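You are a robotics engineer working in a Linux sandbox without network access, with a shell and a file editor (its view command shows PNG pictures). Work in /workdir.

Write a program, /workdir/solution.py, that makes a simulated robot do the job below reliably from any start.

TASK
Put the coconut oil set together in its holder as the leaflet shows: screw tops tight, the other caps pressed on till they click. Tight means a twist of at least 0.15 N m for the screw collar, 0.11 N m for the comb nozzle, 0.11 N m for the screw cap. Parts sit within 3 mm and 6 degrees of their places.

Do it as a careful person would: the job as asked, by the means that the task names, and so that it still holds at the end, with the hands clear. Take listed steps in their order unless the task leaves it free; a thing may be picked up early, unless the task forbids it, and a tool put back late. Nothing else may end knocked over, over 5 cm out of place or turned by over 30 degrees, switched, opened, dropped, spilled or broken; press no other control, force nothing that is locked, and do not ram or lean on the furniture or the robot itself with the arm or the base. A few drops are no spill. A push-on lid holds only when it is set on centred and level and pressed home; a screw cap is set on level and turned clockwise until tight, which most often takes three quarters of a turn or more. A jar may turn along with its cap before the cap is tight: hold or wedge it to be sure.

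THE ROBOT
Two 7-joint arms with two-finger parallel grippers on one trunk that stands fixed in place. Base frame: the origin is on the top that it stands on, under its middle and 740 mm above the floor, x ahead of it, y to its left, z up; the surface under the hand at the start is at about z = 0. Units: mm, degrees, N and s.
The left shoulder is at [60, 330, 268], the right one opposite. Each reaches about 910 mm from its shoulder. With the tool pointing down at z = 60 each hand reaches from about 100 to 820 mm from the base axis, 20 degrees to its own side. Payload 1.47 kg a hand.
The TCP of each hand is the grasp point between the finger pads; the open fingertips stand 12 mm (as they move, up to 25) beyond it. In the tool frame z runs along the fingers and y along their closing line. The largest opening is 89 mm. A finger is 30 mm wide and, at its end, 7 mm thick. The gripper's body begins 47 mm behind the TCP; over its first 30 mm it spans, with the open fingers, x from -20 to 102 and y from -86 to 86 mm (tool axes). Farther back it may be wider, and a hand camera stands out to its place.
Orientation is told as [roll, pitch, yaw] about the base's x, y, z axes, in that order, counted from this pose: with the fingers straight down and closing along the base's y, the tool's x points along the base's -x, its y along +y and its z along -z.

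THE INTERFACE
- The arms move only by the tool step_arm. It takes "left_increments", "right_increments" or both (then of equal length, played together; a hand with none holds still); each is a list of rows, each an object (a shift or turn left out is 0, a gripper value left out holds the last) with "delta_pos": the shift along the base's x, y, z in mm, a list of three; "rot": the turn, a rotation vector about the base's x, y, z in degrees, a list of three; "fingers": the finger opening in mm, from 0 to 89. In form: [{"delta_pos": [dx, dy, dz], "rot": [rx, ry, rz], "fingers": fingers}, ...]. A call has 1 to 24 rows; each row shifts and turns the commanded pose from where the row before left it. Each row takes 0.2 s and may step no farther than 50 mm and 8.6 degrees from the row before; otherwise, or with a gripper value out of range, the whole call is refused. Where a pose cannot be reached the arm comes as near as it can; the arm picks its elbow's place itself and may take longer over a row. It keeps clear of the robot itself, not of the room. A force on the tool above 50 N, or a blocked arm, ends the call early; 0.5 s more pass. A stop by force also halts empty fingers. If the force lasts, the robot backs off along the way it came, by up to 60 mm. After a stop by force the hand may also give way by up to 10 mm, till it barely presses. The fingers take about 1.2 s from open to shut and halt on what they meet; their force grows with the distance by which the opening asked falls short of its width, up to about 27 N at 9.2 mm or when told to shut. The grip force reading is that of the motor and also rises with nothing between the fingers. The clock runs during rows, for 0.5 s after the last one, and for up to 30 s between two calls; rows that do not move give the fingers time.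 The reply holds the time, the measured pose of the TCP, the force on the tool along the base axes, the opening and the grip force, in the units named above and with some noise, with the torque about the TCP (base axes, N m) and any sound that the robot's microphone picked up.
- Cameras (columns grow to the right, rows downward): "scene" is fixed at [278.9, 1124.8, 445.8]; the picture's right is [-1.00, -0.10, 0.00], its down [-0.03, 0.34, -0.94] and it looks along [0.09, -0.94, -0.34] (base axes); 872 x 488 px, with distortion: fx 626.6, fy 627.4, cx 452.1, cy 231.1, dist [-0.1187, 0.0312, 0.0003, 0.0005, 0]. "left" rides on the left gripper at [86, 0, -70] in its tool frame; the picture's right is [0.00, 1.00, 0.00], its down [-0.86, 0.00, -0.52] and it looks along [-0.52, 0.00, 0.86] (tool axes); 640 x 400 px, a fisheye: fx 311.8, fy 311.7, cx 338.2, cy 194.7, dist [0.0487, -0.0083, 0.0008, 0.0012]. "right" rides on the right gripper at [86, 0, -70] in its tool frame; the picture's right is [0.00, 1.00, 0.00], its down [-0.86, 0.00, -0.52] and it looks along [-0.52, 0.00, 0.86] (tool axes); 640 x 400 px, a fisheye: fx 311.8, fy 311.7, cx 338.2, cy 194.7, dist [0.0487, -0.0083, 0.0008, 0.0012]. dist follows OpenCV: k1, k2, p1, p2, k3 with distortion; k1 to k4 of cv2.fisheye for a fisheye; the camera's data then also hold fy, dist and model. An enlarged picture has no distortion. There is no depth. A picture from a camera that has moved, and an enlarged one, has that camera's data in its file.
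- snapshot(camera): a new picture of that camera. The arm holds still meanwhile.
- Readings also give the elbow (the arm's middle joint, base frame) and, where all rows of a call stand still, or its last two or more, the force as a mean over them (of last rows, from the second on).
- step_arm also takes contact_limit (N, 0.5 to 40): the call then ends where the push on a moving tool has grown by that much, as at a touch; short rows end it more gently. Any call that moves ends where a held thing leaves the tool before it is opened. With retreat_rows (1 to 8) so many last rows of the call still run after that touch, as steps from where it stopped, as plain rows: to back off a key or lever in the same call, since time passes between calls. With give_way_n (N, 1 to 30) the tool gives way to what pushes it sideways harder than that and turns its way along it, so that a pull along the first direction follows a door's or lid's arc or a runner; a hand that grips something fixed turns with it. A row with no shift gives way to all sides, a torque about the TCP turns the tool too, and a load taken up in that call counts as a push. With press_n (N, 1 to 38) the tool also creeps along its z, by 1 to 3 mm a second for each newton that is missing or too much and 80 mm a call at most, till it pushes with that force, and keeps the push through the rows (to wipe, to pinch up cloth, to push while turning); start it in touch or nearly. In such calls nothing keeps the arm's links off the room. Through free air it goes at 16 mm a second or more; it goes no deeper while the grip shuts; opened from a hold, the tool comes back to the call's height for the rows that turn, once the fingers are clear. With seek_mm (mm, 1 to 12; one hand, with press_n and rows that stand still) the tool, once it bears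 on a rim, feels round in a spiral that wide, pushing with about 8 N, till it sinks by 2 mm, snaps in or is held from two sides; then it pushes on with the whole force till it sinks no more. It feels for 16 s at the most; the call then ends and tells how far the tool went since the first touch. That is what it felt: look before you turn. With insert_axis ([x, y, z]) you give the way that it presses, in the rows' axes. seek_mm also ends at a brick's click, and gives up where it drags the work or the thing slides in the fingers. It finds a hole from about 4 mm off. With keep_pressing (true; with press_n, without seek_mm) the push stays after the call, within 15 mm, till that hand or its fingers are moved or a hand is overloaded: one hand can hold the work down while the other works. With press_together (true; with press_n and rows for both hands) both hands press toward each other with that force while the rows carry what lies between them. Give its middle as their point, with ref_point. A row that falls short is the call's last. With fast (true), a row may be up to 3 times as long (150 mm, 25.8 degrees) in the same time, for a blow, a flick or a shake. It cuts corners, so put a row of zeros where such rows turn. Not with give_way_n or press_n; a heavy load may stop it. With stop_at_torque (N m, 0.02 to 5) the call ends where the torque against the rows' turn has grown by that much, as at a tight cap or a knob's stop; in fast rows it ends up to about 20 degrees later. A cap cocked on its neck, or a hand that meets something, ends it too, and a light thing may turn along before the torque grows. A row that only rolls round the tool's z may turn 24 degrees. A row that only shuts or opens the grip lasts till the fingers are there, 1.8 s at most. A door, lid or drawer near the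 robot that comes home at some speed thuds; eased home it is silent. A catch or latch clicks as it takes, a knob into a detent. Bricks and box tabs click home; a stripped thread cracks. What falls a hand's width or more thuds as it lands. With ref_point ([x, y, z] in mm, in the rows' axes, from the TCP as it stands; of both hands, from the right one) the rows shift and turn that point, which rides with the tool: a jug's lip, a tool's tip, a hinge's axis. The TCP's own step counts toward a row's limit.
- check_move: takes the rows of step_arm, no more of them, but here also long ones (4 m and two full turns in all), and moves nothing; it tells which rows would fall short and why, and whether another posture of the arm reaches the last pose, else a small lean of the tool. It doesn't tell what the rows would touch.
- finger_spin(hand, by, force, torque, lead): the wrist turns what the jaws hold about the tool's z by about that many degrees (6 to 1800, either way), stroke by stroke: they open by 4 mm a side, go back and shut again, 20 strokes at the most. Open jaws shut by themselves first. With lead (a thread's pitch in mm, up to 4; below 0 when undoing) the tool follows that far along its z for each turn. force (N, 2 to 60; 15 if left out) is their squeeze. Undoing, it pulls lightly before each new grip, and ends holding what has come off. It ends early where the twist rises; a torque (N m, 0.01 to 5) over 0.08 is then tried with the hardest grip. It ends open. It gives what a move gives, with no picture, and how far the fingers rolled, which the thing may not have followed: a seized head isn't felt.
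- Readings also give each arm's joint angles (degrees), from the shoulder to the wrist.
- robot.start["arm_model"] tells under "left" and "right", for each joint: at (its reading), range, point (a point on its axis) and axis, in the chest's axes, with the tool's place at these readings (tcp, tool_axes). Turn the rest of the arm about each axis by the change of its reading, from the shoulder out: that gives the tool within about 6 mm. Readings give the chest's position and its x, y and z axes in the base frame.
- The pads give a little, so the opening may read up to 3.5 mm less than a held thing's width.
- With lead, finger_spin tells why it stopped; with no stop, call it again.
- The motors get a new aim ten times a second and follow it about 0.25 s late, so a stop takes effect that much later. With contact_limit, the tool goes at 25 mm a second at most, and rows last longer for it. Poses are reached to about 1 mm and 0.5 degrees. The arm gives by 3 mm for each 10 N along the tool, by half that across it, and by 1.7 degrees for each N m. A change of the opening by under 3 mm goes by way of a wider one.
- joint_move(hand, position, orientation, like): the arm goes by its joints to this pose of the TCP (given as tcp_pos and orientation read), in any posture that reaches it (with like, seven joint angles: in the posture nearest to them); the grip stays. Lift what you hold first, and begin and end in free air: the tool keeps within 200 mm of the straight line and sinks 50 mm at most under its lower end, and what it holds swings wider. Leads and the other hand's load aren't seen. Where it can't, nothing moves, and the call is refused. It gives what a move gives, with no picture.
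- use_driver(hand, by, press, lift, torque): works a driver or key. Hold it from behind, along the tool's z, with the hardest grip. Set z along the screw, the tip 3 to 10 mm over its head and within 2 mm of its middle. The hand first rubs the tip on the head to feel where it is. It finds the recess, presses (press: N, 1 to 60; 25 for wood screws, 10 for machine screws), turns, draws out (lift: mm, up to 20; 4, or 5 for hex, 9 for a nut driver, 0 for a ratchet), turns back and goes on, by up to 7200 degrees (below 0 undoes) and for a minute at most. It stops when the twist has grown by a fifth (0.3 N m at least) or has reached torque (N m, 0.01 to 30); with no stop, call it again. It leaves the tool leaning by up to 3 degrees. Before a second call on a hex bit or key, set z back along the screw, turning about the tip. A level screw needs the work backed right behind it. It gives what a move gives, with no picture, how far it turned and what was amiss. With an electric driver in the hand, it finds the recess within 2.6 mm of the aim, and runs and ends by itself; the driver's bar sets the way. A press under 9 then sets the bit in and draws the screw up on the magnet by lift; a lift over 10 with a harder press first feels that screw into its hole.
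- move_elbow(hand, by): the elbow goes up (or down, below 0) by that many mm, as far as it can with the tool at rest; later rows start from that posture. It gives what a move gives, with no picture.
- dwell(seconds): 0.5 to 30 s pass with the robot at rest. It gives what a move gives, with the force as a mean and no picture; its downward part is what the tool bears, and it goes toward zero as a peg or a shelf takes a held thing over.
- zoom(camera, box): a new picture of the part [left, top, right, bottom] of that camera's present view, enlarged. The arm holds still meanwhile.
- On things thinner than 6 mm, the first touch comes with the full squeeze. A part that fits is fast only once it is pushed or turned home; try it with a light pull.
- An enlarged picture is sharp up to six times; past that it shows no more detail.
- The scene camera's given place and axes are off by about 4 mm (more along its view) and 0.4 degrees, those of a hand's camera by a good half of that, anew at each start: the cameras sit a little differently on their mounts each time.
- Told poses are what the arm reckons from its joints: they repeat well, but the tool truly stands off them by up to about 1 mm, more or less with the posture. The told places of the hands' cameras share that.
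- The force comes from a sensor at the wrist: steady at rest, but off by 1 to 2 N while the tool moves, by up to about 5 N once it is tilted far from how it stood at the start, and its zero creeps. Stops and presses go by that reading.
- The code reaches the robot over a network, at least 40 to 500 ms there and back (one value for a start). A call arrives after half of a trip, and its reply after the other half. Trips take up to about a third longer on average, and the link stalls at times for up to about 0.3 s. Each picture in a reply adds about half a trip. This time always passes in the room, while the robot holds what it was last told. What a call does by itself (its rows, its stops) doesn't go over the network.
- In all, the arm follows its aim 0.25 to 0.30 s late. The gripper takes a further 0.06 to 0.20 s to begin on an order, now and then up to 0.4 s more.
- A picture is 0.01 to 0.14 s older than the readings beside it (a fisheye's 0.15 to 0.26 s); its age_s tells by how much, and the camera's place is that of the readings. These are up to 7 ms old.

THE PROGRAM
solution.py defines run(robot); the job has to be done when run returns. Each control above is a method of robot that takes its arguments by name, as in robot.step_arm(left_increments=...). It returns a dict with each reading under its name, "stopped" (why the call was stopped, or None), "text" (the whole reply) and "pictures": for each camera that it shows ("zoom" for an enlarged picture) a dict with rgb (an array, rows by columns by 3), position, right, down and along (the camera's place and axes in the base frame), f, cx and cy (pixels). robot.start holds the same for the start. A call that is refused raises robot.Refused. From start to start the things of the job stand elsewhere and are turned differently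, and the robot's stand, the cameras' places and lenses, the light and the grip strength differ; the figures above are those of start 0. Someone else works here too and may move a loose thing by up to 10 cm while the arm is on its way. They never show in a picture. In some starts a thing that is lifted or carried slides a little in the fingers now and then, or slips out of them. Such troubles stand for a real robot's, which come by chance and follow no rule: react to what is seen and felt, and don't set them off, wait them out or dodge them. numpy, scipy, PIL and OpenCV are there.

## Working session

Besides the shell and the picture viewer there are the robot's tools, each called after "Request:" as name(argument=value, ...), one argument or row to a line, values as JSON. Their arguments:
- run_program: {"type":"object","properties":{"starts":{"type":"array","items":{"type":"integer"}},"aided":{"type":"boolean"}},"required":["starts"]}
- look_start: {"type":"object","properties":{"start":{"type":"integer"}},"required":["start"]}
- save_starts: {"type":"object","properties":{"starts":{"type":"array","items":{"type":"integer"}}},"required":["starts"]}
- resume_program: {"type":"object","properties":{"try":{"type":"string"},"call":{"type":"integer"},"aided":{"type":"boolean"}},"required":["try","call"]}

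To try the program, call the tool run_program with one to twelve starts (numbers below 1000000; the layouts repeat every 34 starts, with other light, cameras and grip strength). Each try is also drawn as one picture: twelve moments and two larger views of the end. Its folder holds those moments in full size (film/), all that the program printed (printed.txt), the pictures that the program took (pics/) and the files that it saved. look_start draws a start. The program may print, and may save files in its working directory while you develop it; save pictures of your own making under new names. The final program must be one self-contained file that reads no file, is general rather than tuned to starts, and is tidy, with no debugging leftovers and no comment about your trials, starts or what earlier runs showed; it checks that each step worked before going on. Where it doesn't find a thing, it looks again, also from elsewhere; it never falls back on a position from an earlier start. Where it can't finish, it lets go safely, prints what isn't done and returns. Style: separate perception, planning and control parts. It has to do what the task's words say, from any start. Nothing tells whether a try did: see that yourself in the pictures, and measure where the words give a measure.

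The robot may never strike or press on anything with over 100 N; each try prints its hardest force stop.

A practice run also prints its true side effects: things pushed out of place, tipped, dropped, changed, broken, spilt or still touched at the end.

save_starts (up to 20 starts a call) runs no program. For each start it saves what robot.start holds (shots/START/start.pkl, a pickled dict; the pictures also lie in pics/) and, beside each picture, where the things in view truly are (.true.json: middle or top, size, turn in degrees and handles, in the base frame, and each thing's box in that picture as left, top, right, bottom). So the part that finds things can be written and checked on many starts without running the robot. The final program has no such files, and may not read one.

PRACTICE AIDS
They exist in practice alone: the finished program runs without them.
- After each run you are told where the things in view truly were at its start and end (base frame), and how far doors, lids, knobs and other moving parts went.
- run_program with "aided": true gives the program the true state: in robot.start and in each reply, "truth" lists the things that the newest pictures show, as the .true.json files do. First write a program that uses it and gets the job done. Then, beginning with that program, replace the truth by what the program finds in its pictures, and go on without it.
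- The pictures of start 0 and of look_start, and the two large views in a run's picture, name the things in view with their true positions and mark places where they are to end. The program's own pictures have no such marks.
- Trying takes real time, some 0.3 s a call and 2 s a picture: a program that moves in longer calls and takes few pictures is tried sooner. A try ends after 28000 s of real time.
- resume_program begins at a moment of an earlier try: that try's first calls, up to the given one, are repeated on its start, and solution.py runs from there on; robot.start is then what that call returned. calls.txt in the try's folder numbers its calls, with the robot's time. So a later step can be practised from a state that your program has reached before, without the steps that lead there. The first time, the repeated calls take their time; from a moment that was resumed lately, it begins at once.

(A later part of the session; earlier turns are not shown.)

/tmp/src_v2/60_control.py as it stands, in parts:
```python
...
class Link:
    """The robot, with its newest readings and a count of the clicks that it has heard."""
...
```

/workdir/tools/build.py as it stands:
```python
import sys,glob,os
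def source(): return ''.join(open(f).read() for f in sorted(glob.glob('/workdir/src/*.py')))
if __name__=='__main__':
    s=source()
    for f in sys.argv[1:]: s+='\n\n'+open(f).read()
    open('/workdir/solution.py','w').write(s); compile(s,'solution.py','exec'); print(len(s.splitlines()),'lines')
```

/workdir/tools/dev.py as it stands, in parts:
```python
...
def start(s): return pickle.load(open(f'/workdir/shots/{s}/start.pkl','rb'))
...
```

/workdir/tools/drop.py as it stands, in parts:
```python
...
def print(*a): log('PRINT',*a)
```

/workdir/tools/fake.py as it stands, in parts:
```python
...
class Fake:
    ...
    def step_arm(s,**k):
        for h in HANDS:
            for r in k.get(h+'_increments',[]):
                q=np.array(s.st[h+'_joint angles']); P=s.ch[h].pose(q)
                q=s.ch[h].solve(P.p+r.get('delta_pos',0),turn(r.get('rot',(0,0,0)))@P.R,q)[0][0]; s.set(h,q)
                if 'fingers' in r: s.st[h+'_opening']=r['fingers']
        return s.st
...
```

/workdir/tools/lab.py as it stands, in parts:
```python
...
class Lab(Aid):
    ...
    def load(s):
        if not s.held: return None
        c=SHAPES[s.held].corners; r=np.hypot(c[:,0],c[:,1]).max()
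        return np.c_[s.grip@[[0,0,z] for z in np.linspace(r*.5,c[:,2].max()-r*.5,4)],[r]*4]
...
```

```bash
cd /workdir && sed -n '/^436 /,/^453 /p' runs/041_start69/log.txt | grep -v "fit \|cand\|bears" | cut -c1-330; echo; sed -n '/^210 /,/^223 /p' runs/041_start75/log.txt | grep -v "fit \|cand\|bears" | cut -c1-330
```

```text
436 836s step_ r fingers<_grip<take p[394.9 107.3  29. ] o[ -0.2  47.9 177.6] F[ 0.4 -1.1 -2.7] Mz 0.13 w 13.0
437 838s step_ r _hovering<__exit__<take p[371.4 108.1 151.4] o[ -0.1  47.9 177.6] F[ 0.5 -1.1 -2.8] Mz 0.14 w 13.0
438 841s joint r _hop<joints<joints p[364.6  73.2 335. ] o[ 57.8  32.3 -74.8] F[ 1.8 -1.6 -3.2] Mz 0.34 w 13.0 dq 1
REFUSED joint_move joint_move was refused: it found no way there; nothing moved {'hand': 'right', 'position': [343.0405271771949, -136.82012686535074, 144.6518731415697], 'orientation': [0.19212730516061127, -42.09907576707103, -0.2892118725977422], 'like': [-33.69297356939985, -60.34587902991448, 63.05979779654538, 156.55081743
REFUSED joint_move joint_move was refused: it found no way there; nothing moved {'hand': 'right', 'position': [346.1323813711346, 12.253659319370911, 282.5445718744151], 'orientation': [58.31589330831768, -17.747262548172483, -49.9886338941516], 'like': [-4.946486784699923, -41.97293951495724, 43.67989889827269, 148.375408718529
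439 843s joint r _hop<joints<joints p[351.5  48.5 325.8] o[ 63.7   8.4 -60.9] F[ 2.  -1.5 -3.1] Mz 0.33 w 13.0 dq 2
440 844s joint r _hop<joints<joints p[345.8  12.9 281.8] o[ 58.2 -17.8 -50. ] F[ 1.3 -1.3 -2.6] Mz 0.28 w 13.0 dq 1
441 846s joint r _hop<joints<joints p[ 342.8 -137.4  144.2] o[  0.1 -42.1  -0.3] F[ 0.3 -1.  -2.6] Mz 0.12 w 13.0 dq 2
442 850s step_ r line<_hovering<__enter__ p[ 342.8 -136.8   64.7] o[  0.3 -42.2  -0.4] F[ 0.4 -1.1 -2.5] Mz 0.13 w 13.0
443 854s step_ r _lower<set_down<_advance p[ 341.8 -135.2   28.9] o[  0.3 -41.8  -0.3] F[-9.5 -3.7 20.7] Mz 0.05 w 13.0 STOP stopped in row 15 (right hand): the force on the tool passed its limit at 50 N (the readings are from after the stop); the commanded pose is now the m
444 855s step_ r bear<_release<set_down p[ 341.5 -134.5   28.9] o[  0.3 -41.8  -0.2] F[-7.5 -4.1 17.3] Mz 0.13 w 13.0 STOP stopped in row 1 (right hand): the force on the tool passed its limit at 50 N (the readings are from after the stop); the commanded pose is now the me
   TRUTH moved tip [ 363. -135.   14.] -> [ 359. -137.    8.] [0.0, 16.0] -59.0
445 857s step_ r fingers<_release<set_down p[ 336.  -130.5   29.1] o[  0.4 -40.6   0. ] F[-30.8 -10.5  63.3] Mz -0.11 w 27.7 STOP stopped in row 1 (right hand): the force on the tool passed its limit at 50 N (the readings are from after the stop); the commanded pose is now the me
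   TRUTH moved tip [ 359. -137.    8.] -> [418. -35.   6.] [-3.0, 15.0] -28.0
446 859s step_ r _hovering<__exit__<set_down p[ 333.1 -128.9   29.2] o[  0.  -40.    0.8] F[-0.3  1.  -1.2] Mz 0.02 w 11.5 STOP stopped in row 1 (right hand): the force on the tool passed its limit at 50 N (the readings are from after the stop); the commanded pose is now the me
447 861s step_ r _hovering<__exit__<set_down p[ 327.9 -125.2   29.3] o[ -0.2 -38.9   1.8] F[-24.2  -8.1  55.3] Mz -0.23 w 11.5 STOP stopped in row 1 (right hand): the force on the tool passed its limit at 50 N (the readings are from after the stop); the commanded pose is now the me
448 865s step_ r fingers<take<_advance p[ 322.4 -121.5   29.3] o[ -0.3 -37.4   2.9] F[-4.6 -5.  13.8] Mz 0.12 w 27.4 STOP stopped in row 1 (right hand): the force on the tool passed its limit at 50 N (the readings are from after the stop); the commanded pose is now the me
449 868s joint r _hop<joints<_reach p[ 364.  -134.5  150.1] o[  -0.1    0.  -150. ] F[-0.1 -0.2 -0.7] Mz 0.02 w 11.5 dq 1
450 873s step_ r line<_hovering<__enter__ p[ 363.6 -134.8   60.3] o[   0.     0.  -149.9] F[ 0.   0.2 -0.3] Mz 0.01 w 11.5
451 0s zoom r look<_look_at<_aim_at pic75
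452 875s step_ r _hovering<__exit__<take p[ 363.4 -134.4  149.6] o[   0.     0.1 -149.9] F[ 0.   0.2 -1. ] Mz 0.01 w 11.5
PRINT tip cap: it is not where it was
453 0s snaps s view<search<_find pic76

210 356s step_ r fingers<_grip<take p[302.7 163.2  27.5] o[   0.    54.8 -165.5] F[-2.  -0.4  0.2] Mz -0.03 w 14.4
211 358s step_ r _hovering<__exit__<take p[275.6 156.  150. ] o[  -0.1   54.9 -165.3] F[-1.9 -0.3  0.2] Mz -0.03 w 14.4
212 360s joint r _hop<joints<joints p[343.9  91.5 292.4] o[ 59.6  22.6 -68.1] F[-1.9 -0.7 -0.1] Mz -0.07 w 14.4 dq 1
REFUSED joint_move joint_move was refused: it found no way there; nothing moved {'hand': 'right', 'position': [349.0826366563215, -137.01931144218366, 148.12629230292532], 'orientation': [0.3187233158625904, -35.199591733388736, -0.553149677786939], 'like': [-41.07622744863978, -54.86546433378427, 64.06786165688129, 150.39350536
REFUSED joint_move joint_move was refused: it found no way there; nothing moved {'hand': 'right', 'position': [355.8681359313176, 6.43576391102863, 247.52634120466917], 'orientation': [51.11344575149917, -21.52883538813535, -45.57360460360538], 'like': [-12.938113724319889, -37.982732166892134, 50.783930828440646, 144.9467526829
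213 362s joint r _hop<joints<joints p[349.8  54.8 281.6] o[ 60.1   0.5 -57.2] F[-2.2 -0.4  0.4] Mz -0.09 w 14.4 dq 2
214 363s joint r _hop<joints<joints p[356.    6.4 247.5] o[ 51.1 -21.6 -45.6] F[-1.2 -1.3  0.2] Mz 0.03 w 14.4 dq 0
215 364s joint r _hop<joints<joints p[ 348.9 -137.   147.9] o[ -0.1 -35.2  -0.3] F[-0.7  0.1 -0.1] Mz -0.02 w 14.4 dq 2
216 369s step_ r line<_hovering<__enter__ p[ 348.9 -136.8   65.2] o[  0.3 -35.2  -0.5] F[-1.1  0.   0.4] Mz 0.00 w 14.4
217 372s step_ r _lower<set_down<_advance p[ 347.2 -134.    29.5] o[  0.7 -34.5  -0.8] F[-4.7  4.6  3.8] Mz -0.18 w 14.4 STOP stopped in row 15 (right hand): the force on the tool passed its limit at 50 N (the readings are from after the stop); the commanded pose is now the m
218 373s step_ r bear<_release<set_down p[ 347.8 -134.5   30.7] o[  0.  -34.7  -0.3] F[-10.6   1.9  17.4] Mz 0.14 w 14.4 STOP stopped in row 1 (right hand): the force on the tool passed its limit at 50 N (the readings are from after the stop); the commanded pose is now the me
   TRUTH moved roller [ 368. -134.   14.] -> [ 366. -132.   10.] [0.0, 19.0] 145.0
219 374s step_ r fingers<_release<set_down p[ 345.6 -132.3   29.1] o[  0.4 -34.3   0. ] F[-48.1 -20.6 118.9] Mz -0.01 w 25.2 STOP stopped in row 1 (right hand): the force on the tool passed its limit at 50 N (the readings are from after the stop); the commanded pose is now the me
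220 375s step_ r _hovering<__exit__<set_down p[ 345.2 -132.6  148. ] o[  0.5 -34.3   0. ] F[-0.9 -0.1 -0.1] Mz 0.01 w 13.2
221 377s step_ r fingers<take<_advance p[ 345.4 -132.5  148.3] o[  0.4 -34.3   0. ] F[-1.1 -0.1  0. ] Mz 0.00 w 29.2
222 379s joint r _hop<joints<joints p[486.7 -94.5 414.2] o[ 68.8  10.2 -93.1] F[-2.  -0.1 -0.1] Mz 0.03 w 29.2 dq 0
223 381s joint r _hop<joints<joints p[ 378.1 -136.5  236.5] o[  -0.1   -2.1 -176.6] F[0.2 0.3 0.1] Mz 0.00 w 29.2 dq 0
```

```bash
cd /workdir && sed -n '/^438 /,/^439 /p' runs/041_start69/log.txt | grep REF | head -1 | sed -E 's/([0-9]\.[0-9])[0-9]+/\1/g'; sed -n '/^212 /,/^213 /p' runs/041_start75/log.txt | grep REF | head -1| sed -E 's/([0-9]\.[0-9])[0-9]+/\1/g'; grep -h "set_down" runs/0[34]*/log.txt | grep "_lower" | awk '{print}' | sed -E 's/ +/ /g; s/\[ /[/g' | grep -v "changed\|grew" | cut -c1-150 | grep STOP | head; python3 - <<'E'
import pickle,numpy as np
st=pickle.load(open('/workdir/shots/1/start.pkl','rb'))
print(st['arm_model']['right']['range'])
E
grep -n "^44[0-9] " runs/041_start69/calls.txt; grep -h "limit at 50" runs/0[34]*/log.txt | cut -c1-110 | wc -l;  grep -l "limit at 50" runs/0*/log.txt
```

```text
REFUSED joint_move joint_move was refused: it found no way there; nothing moved {'hand': 'right', 'position': [343.0, -136.8, 144.6], 'orientation': [0.1, -42.0, -0.2], 'like': [-33.6, -60.3, 63.0, 156.5, -110.7, -32.1, -21.5]}
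REFUSED joint_move joint_move was refused: it found no way there; nothing moved {'hand': 'right', 'position': [349.0, -137.0, 148.1], 'orientation': [0.3, -35.1, -0.5], 'like': [-41.0, -54.8, 64.0, 150.3, -116.5, -37.2, -20.2]}
443 854s step_ r _lower<set_down<_advance p[341.8 -135.2 28.9] o[0.3 -41.8 -0.3] F[-9.5 -3.7 20.7] Mz 0.05 w 13.0 STOP stopped in row 15 (right hand):
217 372s step_ r _lower<set_down<_advance p[347.2 -134. 29.5] o[0.7 -34.5 -0.8] F[-4.7 4.6 3.8] Mz -0.18 w 14.4 STOP stopped in row 15 (right hand): t
[[-175.0, 175.0], [-116.0, 118.0], [-175.0, 175.0], [-3.0, 181.0], [-175.0, 175.0], [-95.0, 178.0], [-175.0, 175.0]]
440:440 844.4 s joint_move
441:441 846.2 s joint_move
442:442 850.4 s step_arm
443:443 854.3 s step_arm
444:444 855.1 s step_arm
445:445 856.9 s step_arm
446:446 858.7 s step_arm
447:447 861.1 s step_arm
448:448 865.0 s step_arm
449:449 868.3 s joint_move
9
runs/027_start11/log.txt
runs/041_start69/log.txt
runs/041_start75/log.txt
```

```bash
cd /workdir && cat > tools/exp.py <<'E'
np.set_printoptions(precision=1,suppress=True,linewidth=200)
def run(robot):
    L=Link(robot); 
    def show(t,r):
        g=lambda k:np.array(r['right_'+k]); print(t,round(r['time'],1),g('tcp_pos'),g('orientation'),g('joint angles'),g('ft_force'),(g('wrist_torque')*10),(r.get('stopped') or '')[:60])
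    show('0',robot.start)
    for k in range(11):
        r=robot.step_arm(right_increments=[{'delta_pos':[0,0,-4 if k<8 else -1.5]}],contact_limit=4); show(k,r)
        if r['stopped']: break
    for k in range(3):
        r=robot.step_arm(right_increments=[{}]); show('still',r)
    r=robot.snapshot(camera='scene'); r=robot.snapshot(camera='right')
E
python3 tools/build.py tools/exp.py
```

```text
2804 lines
```

Request:
resume_program(
  try="041_start69",
  call=442,
)

```text
start 69: the program ran to its end; ended at 871 s after 16 calls; force stops 0; side effects: oil tip is still touched; picture: runs/042_start69/film.png
truly, at the start (base frame, mm): marble bottle holder middle [332.0, 265.0, 16.0], turned -132.0 degrees; brown square bottle middle [239.0, 327.0, 44.0], turned -131.0 degrees; white square bottle middle [438.0, 474.0, 49.0], turned -132.0 degrees; blue square bottle middle [435.0, 210.0, 36.0], turned 42.0 degrees; pump middle [231.0, 40.0, 50.0], turned -135.0 degrees; screw collar middle [339.0, -52.0, 10.0], turned -80.0 degrees; pump button middle [363.0, 52.0, 8.0], turned 126.0 degrees; pump hood middle [53.0, 138.0, 17.0], turned -73.0 degrees; comb nozzle middle [572.0, 382.0, 36.0], turned 86.0 degrees; tip cap middle [375.0, 153.0, 8.0], turned 160.0 degrees; roller ball insert middle [175.0, 181.0, 10.0], turned 73.0 degrees; screw cap middle [328.0, 112.0, 15.0], turned -77.0 degrees; leaflet middle [645.0, 92.0, 133.0], turned -135.0 degrees
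truly, at the end (base frame, mm): marble bottle holder middle [330.0, 266.0, 16.0], turned -133.0 degrees; brown square bottle middle [385.0, 327.0, 52.0], turned -134.0 degrees; white square bottle middle [330.0, 267.0, 57.0], turned -134.0 degrees; blue square bottle middle [276.0, 209.0, 44.0], turned 45.0 degrees; pump middle [385.0, 327.0, 79.0], turned 31.0 degrees; screw collar middle [385.0, 327.0, 95.0], turned 106.0 degrees; pump button middle [363.0, 52.0, 8.0], turned 126.0 degrees; pump hood middle [53.0, 138.0, 17.0], turned -73.0 degrees; comb nozzle middle [327.0, 270.0, 131.0], turned 126.0 degrees; tip cap middle [365.0, -137.0, 15.0], turned -65.0 degrees; roller ball insert middle [276.0, 209.0, 84.0], turned 90.0 degrees; screw cap middle [276.0, 209.0, 83.0], turned 99.0 degrees; leaflet middle [645.0, 92.0, 133.0], turned -135.0 degrees
0 855.5 [ 342.9 -137.    64.5] [  0.3 -42.2  -0.4] [ -24.8  -21.5   67.9  161.5 -110.9   10.3  -24. ] [ 0.3 -1.  -2.4] [ 1.1 -2.1  1.2] 
0 856.4 [ 343.1 -136.9   60.8] [  0.3 -42.2  -0.5] [ -25.4  -19.8   68.7  161.4 -111.7   12.1  -23.3] [ 0.3 -1.1 -2.6] [ 1.2 -2.3  1.3] 
1 857.4 [ 343. -137.   57.] [  0.3 -42.2  -0.5] [ -26.   -18.    69.6  161.4 -112.5   13.9  -22.8] [ 0.3 -0.9 -2.2] [ 1.1 -1.9  1.1] 
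2 858.4 [ 343.  -137.1   52.6] [  0.3 -42.2  -0.4] [ -27.   -15.6   70.8  161.3 -113.4   16.2  -22.3] [ 0.4 -0.9 -2.7] [ 1.  -2.4  1.1] 
3 859.4 [ 343.3 -136.8   49.1] [  0.3 -42.2  -0.5] [ -27.9  -13.7   71.8  161.3 -113.9   18.1  -22.2] [ 0.3 -1.  -2.5] [ 1.2 -2.2  1.1] 
4 860.5 [ 343.  -136.7   44.5] [  0.4 -42.2  -0.5] [ -29.   -11.    73.1  161.3 -114.5   20.7  -22.2] [ 0.2 -1.2 -2.7] [ 1.3 -2.4  1.3] 
5 861.5 [ 343.1 -136.9   40.7] [  0.3 -42.2  -0.5] [ -30.1   -8.4   74.3  161.4 -115.1   23.3  -22.4] [ 0.5 -0.9 -2.4] [ 1.  -1.9  1. ] 
6 862.5 [ 343.  -136.9   36.5] [  0.4 -42.2  -0.5] [ -31.3   -5.3   75.4  161.5 -115.6   26.2  -22.9] [ 0.4 -0.9 -2.4] [ 1.  -2.1  1.1] 
7 863.5 [ 343.4 -136.6   32.6] [  0.4 -42.2  -0.5] [ -32.1   -1.5   76.   161.7 -116.    29.8  -23.9] [ 0.5 -1.  -2.5] [ 1.2 -2.   1.2] 
8 864.5 [ 343.1 -136.5   31.4] [  0.4 -42.2  -0.5] [ -32.2   -0.5   76.   161.7 -116.2   30.7  -24.1] [ 0.3 -1.1 -2.6] [ 1.3 -2.3  1.2] 
9 865.5 [ 343.  -136.8   29.4] [  0.4 -42.2  -0.5] [ -32.2    1.4   75.9  161.8 -116.5   32.6  -24.6] [ 0.3 -1.  -2.8] [ 1.1 -2.4  1.2] 
10 866.8 [ 343.1 -136.3   29.1] [  0.3 -42.2  -0.5] [ -32.2    1.8   75.9  161.8 -116.4   32.8  -24.9] [-3.3 -2.   8.5] [ 0.1 -2.6  1.1] stopped in row 1 (right hand): the force on the tool changed
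still 867.8 [ 343.2 -136.6   29.2] [  0.3 -42.3  -0.5] [ -32.2    1.8   75.9  161.8 -116.5   32.9  -24.8] [ 0.3 -0.9 -1.9] [ 0.9 -2.5  1. ] 
still 868.9 [ 343.3 -136.6   29.2] [  0.3 -42.2  -0.5] [ -32.2    1.8   75.9  161.8 -116.4   32.9  -24.8] [ 0.2 -1.1 -2. ] [ 1.  -2.5  1.1] 
still 869.9 [ 343.3 -136.6   29.2] [  0.3 -42.2  -0.5] [ -32.2    1.8   75.9  161.8 -116.4   32.9  -24.8] [ 0.2 -1.1 -2.1] [ 1.  -2.5  1.1]
```

```bash
cd /workdir; ls; wc -l src/*.py
```

```text
pics
runs
shots
solution.py
src
start0
tools
view
    36 src/00_head.py
   164 src/10_geometry.py
   149 src/20_robot.py
    33 src/25_parts.py
   102 src/30_camera.py
    41 src/32_colours.py
   127 src/34_shapes.py
    88 src/35_things.py
    93 src/36_fitting.py
   180 src/40_survey.py
   240 src/42_closeups.py
   178 src/50_planning.py
    58 src/52_world.py
   441 src/54_plans.py
    43 src/56_views.py
   118 src/60_control.py
    33 src/62_eye.py
   113 src/64_crew.py
   143 src/66_scout.py
   305 src/70_skills.py
   105 src/80_job.py
  2790 total
```

```bash
cd /workdir; cat src/70_skills.py
```

```text
PITCH = 3.0
PRESS_FORCES = (8.0, 11.5, 15.0)
PECKS = np.array([0.17 * np.sqrt(k) * level(137.5 * k) for k in range(220)])
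AIMING_ERROR = 0.8
MOUTH_PLAY = 0.6


class Skills:
    """The steps that bring a part from where it is to its seat; each raises Trouble if it does not work."""

    def __init__(self, crew):
        self.crew, self.world, self.planner = crew, crew.world, crew.planner

    def take(self, name, move):
        """Picks a part up."""
        self.crew.arms[move.hand].fingers(move.opening)
        try:
            with self._hovering(move) as arm:
                self._grip(arm, name, move)
        except Blocked:
            if name in self.world.places and not is_upright(self.world.places[name]):
                self.world.lose(name)
            raise
        if not self.crew.load:
            raise Trouble("it slipped out of the fingers")

    def set_down(self, spots):
        """Puts the load on the table, at the first of these spots that will do."""
        hand, name, grip, _ = self.crew.load
        move = self.planner.set_down(hand, name, grip, spots)
        if not move:
            raise Trouble("there is no way to set it down")
        with self._hovering(move) as arm:
            self._lower(arm, move.goal, 12, 4)
            self._release(arm)
        pose = self.world.places[name]
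        pose = Pose.upright(pose.p, pose.yaw) if is_upright(pose) else pose
        self.world.places[name] = pose.shifted(-UP * lowest(name, pose))

    def let_go(self):
        """Without a better way to be rid of the load: lowers it where it is, and lets go if it comes to rest."""
        hand, name, grip, _ = self.crew.load
        arm = self.crew.arms[hand]
        high = arm.aim
        drop = min(lowest(name, high @ grip) + 6, lowest_finger_point(high, arm.opening) + 2)
        if self._lower(arm, high.shifted(-UP * drop), 40, 4):
            self._release(arm)
            self.world.lose(name)
        arm.line(high)

    def fit(self, move):
        """Brings the load to its seat and makes it fast."""
        with self._hovering(move) as arm:
            self._take_aim(arm)
            self._bring_home(arm, move)

    def fasten_again(self, name, move):
        """Takes hold of a part that is on its seat but not known to be fast, and makes it so."""
        self.crew.arms[move.hand].fingers(move.opening)
        with self._hovering(move) as arm:
            self._grip(arm, name, move)
            self._bring_home(arm, move)

    @contextlib.contextmanager
    def _hovering(self, move):
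        """Brings a hand to a move's hover and afterwards, whatever happens, back up."""
        arm = self.crew.arms[move.hand]
        try:
            self.crew.travel(move.hand, move.postures)
            try:
                arm.line(move.hover, contact_limit=10)
                yield arm
            finally:
                self._withdraw(arm, move)
        except Blocked:
            self.planner.failures.append(move)
            self.crew.doubt_load()
            raise

    def _withdraw(self, arm, move):
        for _ in range(2):
            out = self._back_out(arm, move)
            if not arm.play(arm.rows_to(out, out.shifted(move.high.p - move.hover.p), step=25))["stopped"]:
                break
        self.crew.check_load()

    @staticmethod
    def _back_out(arm, move):
        """The pose at the hover's height that the tool gets to by the way that it came."""
        way = move.hover.p - move.goal.p
        return arm.aim.shifted(way * max(move.hover.p[2] - arm.aim.p[2], 0) / way[2])

    def _look_at(self, arm, things, covers, margin):
        """A close-up of what can be seen of these (name, pose)."""
        eye = self.crew.eyes[arm.name]
        seen = [pose @ SHAPES[name].outline(pose, eye.camera(), covers, 60)[0] for name, pose in things]
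        return eye.look(np.vstack(seen + [things[0][1] @ SHAPES[things[0][0]].corners[-1:]]), margin)

    def _grip(self, arm, name, move):
        """From the hover: goes down to a part and shuts the fingers on it."""
        aimed = self._aim_at(arm, name, move)
        arm.line(aimed.hover, aimed.goal, step=15, contact_limit=8)
        arm.fingers(0)
        if not is_caught(name, self.world.places[name], arm.pose, arm.opening):
            arm.fingers(move.opening)
            self.world.lose(name)
            raise Blocked("the fingers did not get it")
        self.crew.load = Load(arm.name, name, centred(name, arm.pose.inverse() @ self.world.places.pop(name)))

    def _aim_at(self, arm, name, move):
        """Finds a part anew from the hover, and returns the move with the changes that this calls for."""
        old, covers = self.world.places[name], self.world.covers([name])
        reach = 18 if is_lying(old) else 8
        view = self._look_at(arm, [(name, old)], covers, reach + 4)
        fit = view.track(name, old, covers, reach, reach)
        middle = old @ (0, 0, PARTS[name].waist)
        shift, turned = fit.pose @ (0, 0, PARTS[name].waist) - middle, wrap(bearing(fit.pose) - bearing(old))
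        if fit.support < (TRACKED if np.linalg.norm(shift) < 4 else LEAST_SUPPORT + 0.03) or fit.count < FEWEST_EDGES:
            self.world.lose(name)
            raise Trouble("it is not where it was")
        self.world.places[name] = view.right_way_round(name, fit.pose, covers)
        if self.world.places[name] is not fit.pose:
            raise Trouble("it is the other way round")
        if name == "nozzle" and is_upright(old):
            if abs(wrap(fit.pose.yaw - move.goal.yaw, 180)) > 31:
                raise Trouble("its comb is in the way of the fingers")
            turned = 0.0
        hover, goal = (pose.turned(UP * turned, middle).shifted(shift) for pose in (move.hover, move.goal))
        move = move._replace(hover=hover, goal=goal)
        if (np.linalg.norm(shift) > 4 or abs(turned) > 6) and not self.planner.can_follow(name, move):
            raise Trouble("it stands otherwise than it seemed from afar")
        return move

    def _release(self, arm):
        _, name, grip, _ = self.crew.load
        arm.bear(arm.pose, 0)
        self.world.places[name], self.crew.load = arm.pose @ grip, None
        arm.fingers(max(PARTS[name].width, arm.opening) + SPARE_OPENING - 2)

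    def _take_aim(self, arm):
        """Measures the load and what it goes onto in one picture."""
        world, (hand, name, grip, _) = self.world, self.crew.load
        onto, held, seat = PARTS[name].onto, arm.pose @ grip, world.seat(name)
        mouth_at = world.top([onto])
        ring = Cylinder(Pose(seat.p * [1, 1, 0]), PARTS[name].width / 2 + 9, mouth_at - 15, mouth_at + 3).outline()
        view = self.crew.eyes[hand].look(np.vstack([held @ SHAPES[name].corners, ring]), 4)
        fit = view.in_hand(name, held)
        if fit.support < (TRACKED if agree(fit.pose, held) else SURE):
            self.crew.load = Load(hand, name, arm.pose.inverse() @ view.slid(name, held).pose)
            self.crew.doubt_load()
            raise Trouble("it has slid in the fingers")
        self.crew.load = Load(hand, name, arm.pose.inverse() @ fit.pose)
        guide, skip = ("blue with roller", [onto, "roller"]) if name == "cap" else (onto, [onto])
        target = view.track(guide, world.places[onto], world.covers(skip) + [(SHAPES[name], fit.pose)], 5, 2)
        if target.support < (FAINT if agree(target.pose, world.places[onto]) else TRACKED):
            world.lose("holder")
            raise Blocked("its place is not where it was")
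        world.move(onto, target.pose)

    @staticmethod
    def _lower(arm, goal, slow_from, limit):
        """Goes down to a little past the goal, or till the tool meets something; tells whether it did."""
        slow = Pose(np.r_[goal.p[:2], min(goal.p[2] + slow_from, arm.aim.p[2])], goal.R)
        rows = arm.rows_to(Pose(np.r_[goal.p[:2], arm.aim.p[2]], goal.R), slow, step=4)
        rows += arm.rows_to(goal.shifted(-UP * 3), step=2, start=slow)
        return bool(arm.play(rows, contact_limit=limit)["stopped"])

    def _height(self, arm):
        """How far the load is over its seat."""
        _, name, grip, _ = self.crew.load
        return (arm.pose @ grip).p[2] - self.world.seat(name).p[2]

    def _bring_home(self, arm, move):
        """Lowers the load onto its seat, makes it fast, lets go of it and looks at it."""
        name = self.crew.load.name
        part, clicks = PARTS[name], self.crew.link.clicks
        goal = self._insert(arm)
        try:
            if part.how == "press":
                self._press(arm, goal, clicks)
            elif part.how == "screw":
                self._screw(arm)
        finally:
            self._release(arm)
        if part.how == "press" and self.crew.link.clicks == clicks:
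            self._press_from_above(arm, name)
        arm.line(self._back_out(arm, move))
        self._inspect(arm, name)

    def _has_entered(self, arm):
        return self._height(arm) < PARTS[self.crew.load.name].travel

    def _insert(self, arm):
        """Lowers the load till it bears on its seat, not on a rim; returns the tool pose that has it home."""
        _, name, grip, _ = self.crew.load
        seat, yaw = self.world.seat(name), (arm.pose @ grip).yaw
        if name in POCKETS:
            yaw += wrap(seat.yaw - yaw, 90)
        goal = Pose.upright(seat.p, yaw) @ grip.inverse()
        entry = self.world.top(self.world.in_line_with(seat.p) + [PARTS[name].onto]) - seat.p[2] + 3
        if self._height(arm) > entry:
            arm.line(goal.shifted(UP * self._height(arm)), goal.shifted(UP * entry), step=10)
        goal = self._peck_in(arm, goal)
        if not self._has_entered(arm):
            raise Blocked("it came down on a rim")
        return goal

    def _peck_in(self, arm, aim):
        """Lowers the load at the likeliest spot round the aim; each touch on a rim rules out the spots near it."""
        name = self.crew.load.name
        odds = np.hypot(np.linalg.norm(PECKS, axis=1), AIMING_ERROR) ** -3
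        for _ in range(24):
            goal = aim.shifted(PECKS[np.argmax(odds)])
            if name == "collar":
                self._centre_pump(arm, goal)
            self._lower(arm, goal, PARTS[name].travel + 8, 8 if name in POCKETS else 3)
            if self._has_entered(arm):
                break
            apart = np.linalg.norm((aim.p + PECKS - arm.pose.p)[:, :2], axis=1)
            odds *= 1 - 0.95 * np.exp(-(apart / MOUTH_PLAY) ** 2)
            arm.line(arm.aim.shifted(UP * 3))
        return goal

    @staticmethod
    def _centre_pump(arm, goal):
        """Swirls the collar round the loose pump, just over its flange, which nudges the pump to the middle."""
        middle = goal.shifted(UP * 16)
        swirl = [middle.shifted(radius * level(36 * k)) for k, radius in enumerate(np.linspace(5.6, 4.2, 20))]
        arm.line(middle, *swirl, middle, contact_limit=8)

    def _press(self, arm, goal, clicks):
        """Presses the load home by the grip, as hard as that bears."""
        for force in PRESS_FORCES:
            if self.crew.link.clicks == clicks:
                arm.bear(goal, force)

    def _press_from_above(self, arm, name):
        """Presses on a part's top with the shut fingers till it clicks."""
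        clicks, top = self.crew.link.clicks, self.world.seat(name) @ (0, 0, SHAPES[name].height)
        goal = Pose(top - arm.aim.R[:, 2] * fingertip(0), arm.aim.R)
        above = goal.shifted(UP * 14)
        arm.line(arm.aim.shifted(UP * (above.p[2] - arm.aim.p[2])), above)
        arm.fingers(0)
        self._lower(arm, goal, 10, 4)
        for force in (12, 18, 25):
            if self.crew.link.clicks == clicks:
                arm.bear(goal, force)
        arm.line(above)
        arm.fingers(PARTS[name].width + SPARE_OPENING)

    def _screw(self, arm):
        """Turns the load clockwise, stroke by stroke, till it is tight."""
        name, idle = self.crew.load.name, arm.twist
        for _ in range(10):
            stroke, early = self._room_to_turn(arm, 60), self._height(arm) > 3.5
            arm.bear(Pose.tool(self.world.seat(name).p, arm.aim.yaw), 4 if early else 1)
            if arm.roll(stroke, 24 if early else 14, PITCH, stop_at_torque=0.08)["stopped"]:
                if self._tighten(arm, idle + 1.5 * PARTS[name].twist) > idle + 1.25 * PARTS[name].twist:
                    return
        raise Trouble("it does not get tight")

    def _room_to_turn(self, arm, wanted):
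        """How far the wrist can turn the load clockwise; takes a new grip further back if that is less than wanted."""
        hand, name, grip, _ = self.crew.load
        ahead, back = self.planner.roll_range(hand, name, arm.q, self.crew.solids(other_hand(hand)))
        if ahead >= wanted:
            return ahead
        if name == "nozzle":
            back = clear_of_comb((arm.pose @ grip).yaw - arm.pose.yaw, back)
        if ahead + back < 18:
            raise Trouble("the wrist has no room to turn it")
        if back > 0:
            arm.bear(arm.pose, 0)
            held = Pose.upright(np.r_[self.world.seat(name).p[:2], (arm.pose @ grip).p[2]], (arm.pose @ grip).yaw)
            arm.fingers(regrip_opening(name))
            arm.play(arm.rows_to(Pose.tool(np.r_[held.p[:2], arm.aim.p[2]], arm.aim.yaw)))
            arm.roll(-back)
            arm.fingers(0)
            self.crew.load = Load(hand, name, arm.pose.inverse() @ held)
        return ahead + back

    def _tighten(self, arm, enough):
        """Turns on in small steps till the twist is enough or no longer grows; returns the greatest twist."""
        steps, twists = min(self._room_to_turn(arm, 36) / 3, 20), [arm.twist]
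        while twists[-1] < enough and len(twists) <= steps:
            arm.roll(3)
            twists.append(arm.twist)
        arm.roll(-2)
        return max(twists)

    def _inspect(self, arm, name):
        """Makes sure by sight that a part is home."""
        seat = Pose.upright(self.world.seat(name).p, self.world.places[name].yaw)
        covers = self.world.covers([name])
        view = self._look_at(arm, [(name, seat)], covers, 10)
        fit = view.seated(name, seat, covers)
        if fit.support < FAINT:
            self.world.lose(name)
            raise Trouble("it is not to be seen on its seat")
        self.world.places[name] = fit.pose
        if fit.pose.p[2] > seat.p[2] + 3:
            raise Trouble("it stands too high")
        self.world.places[name] = seat
```

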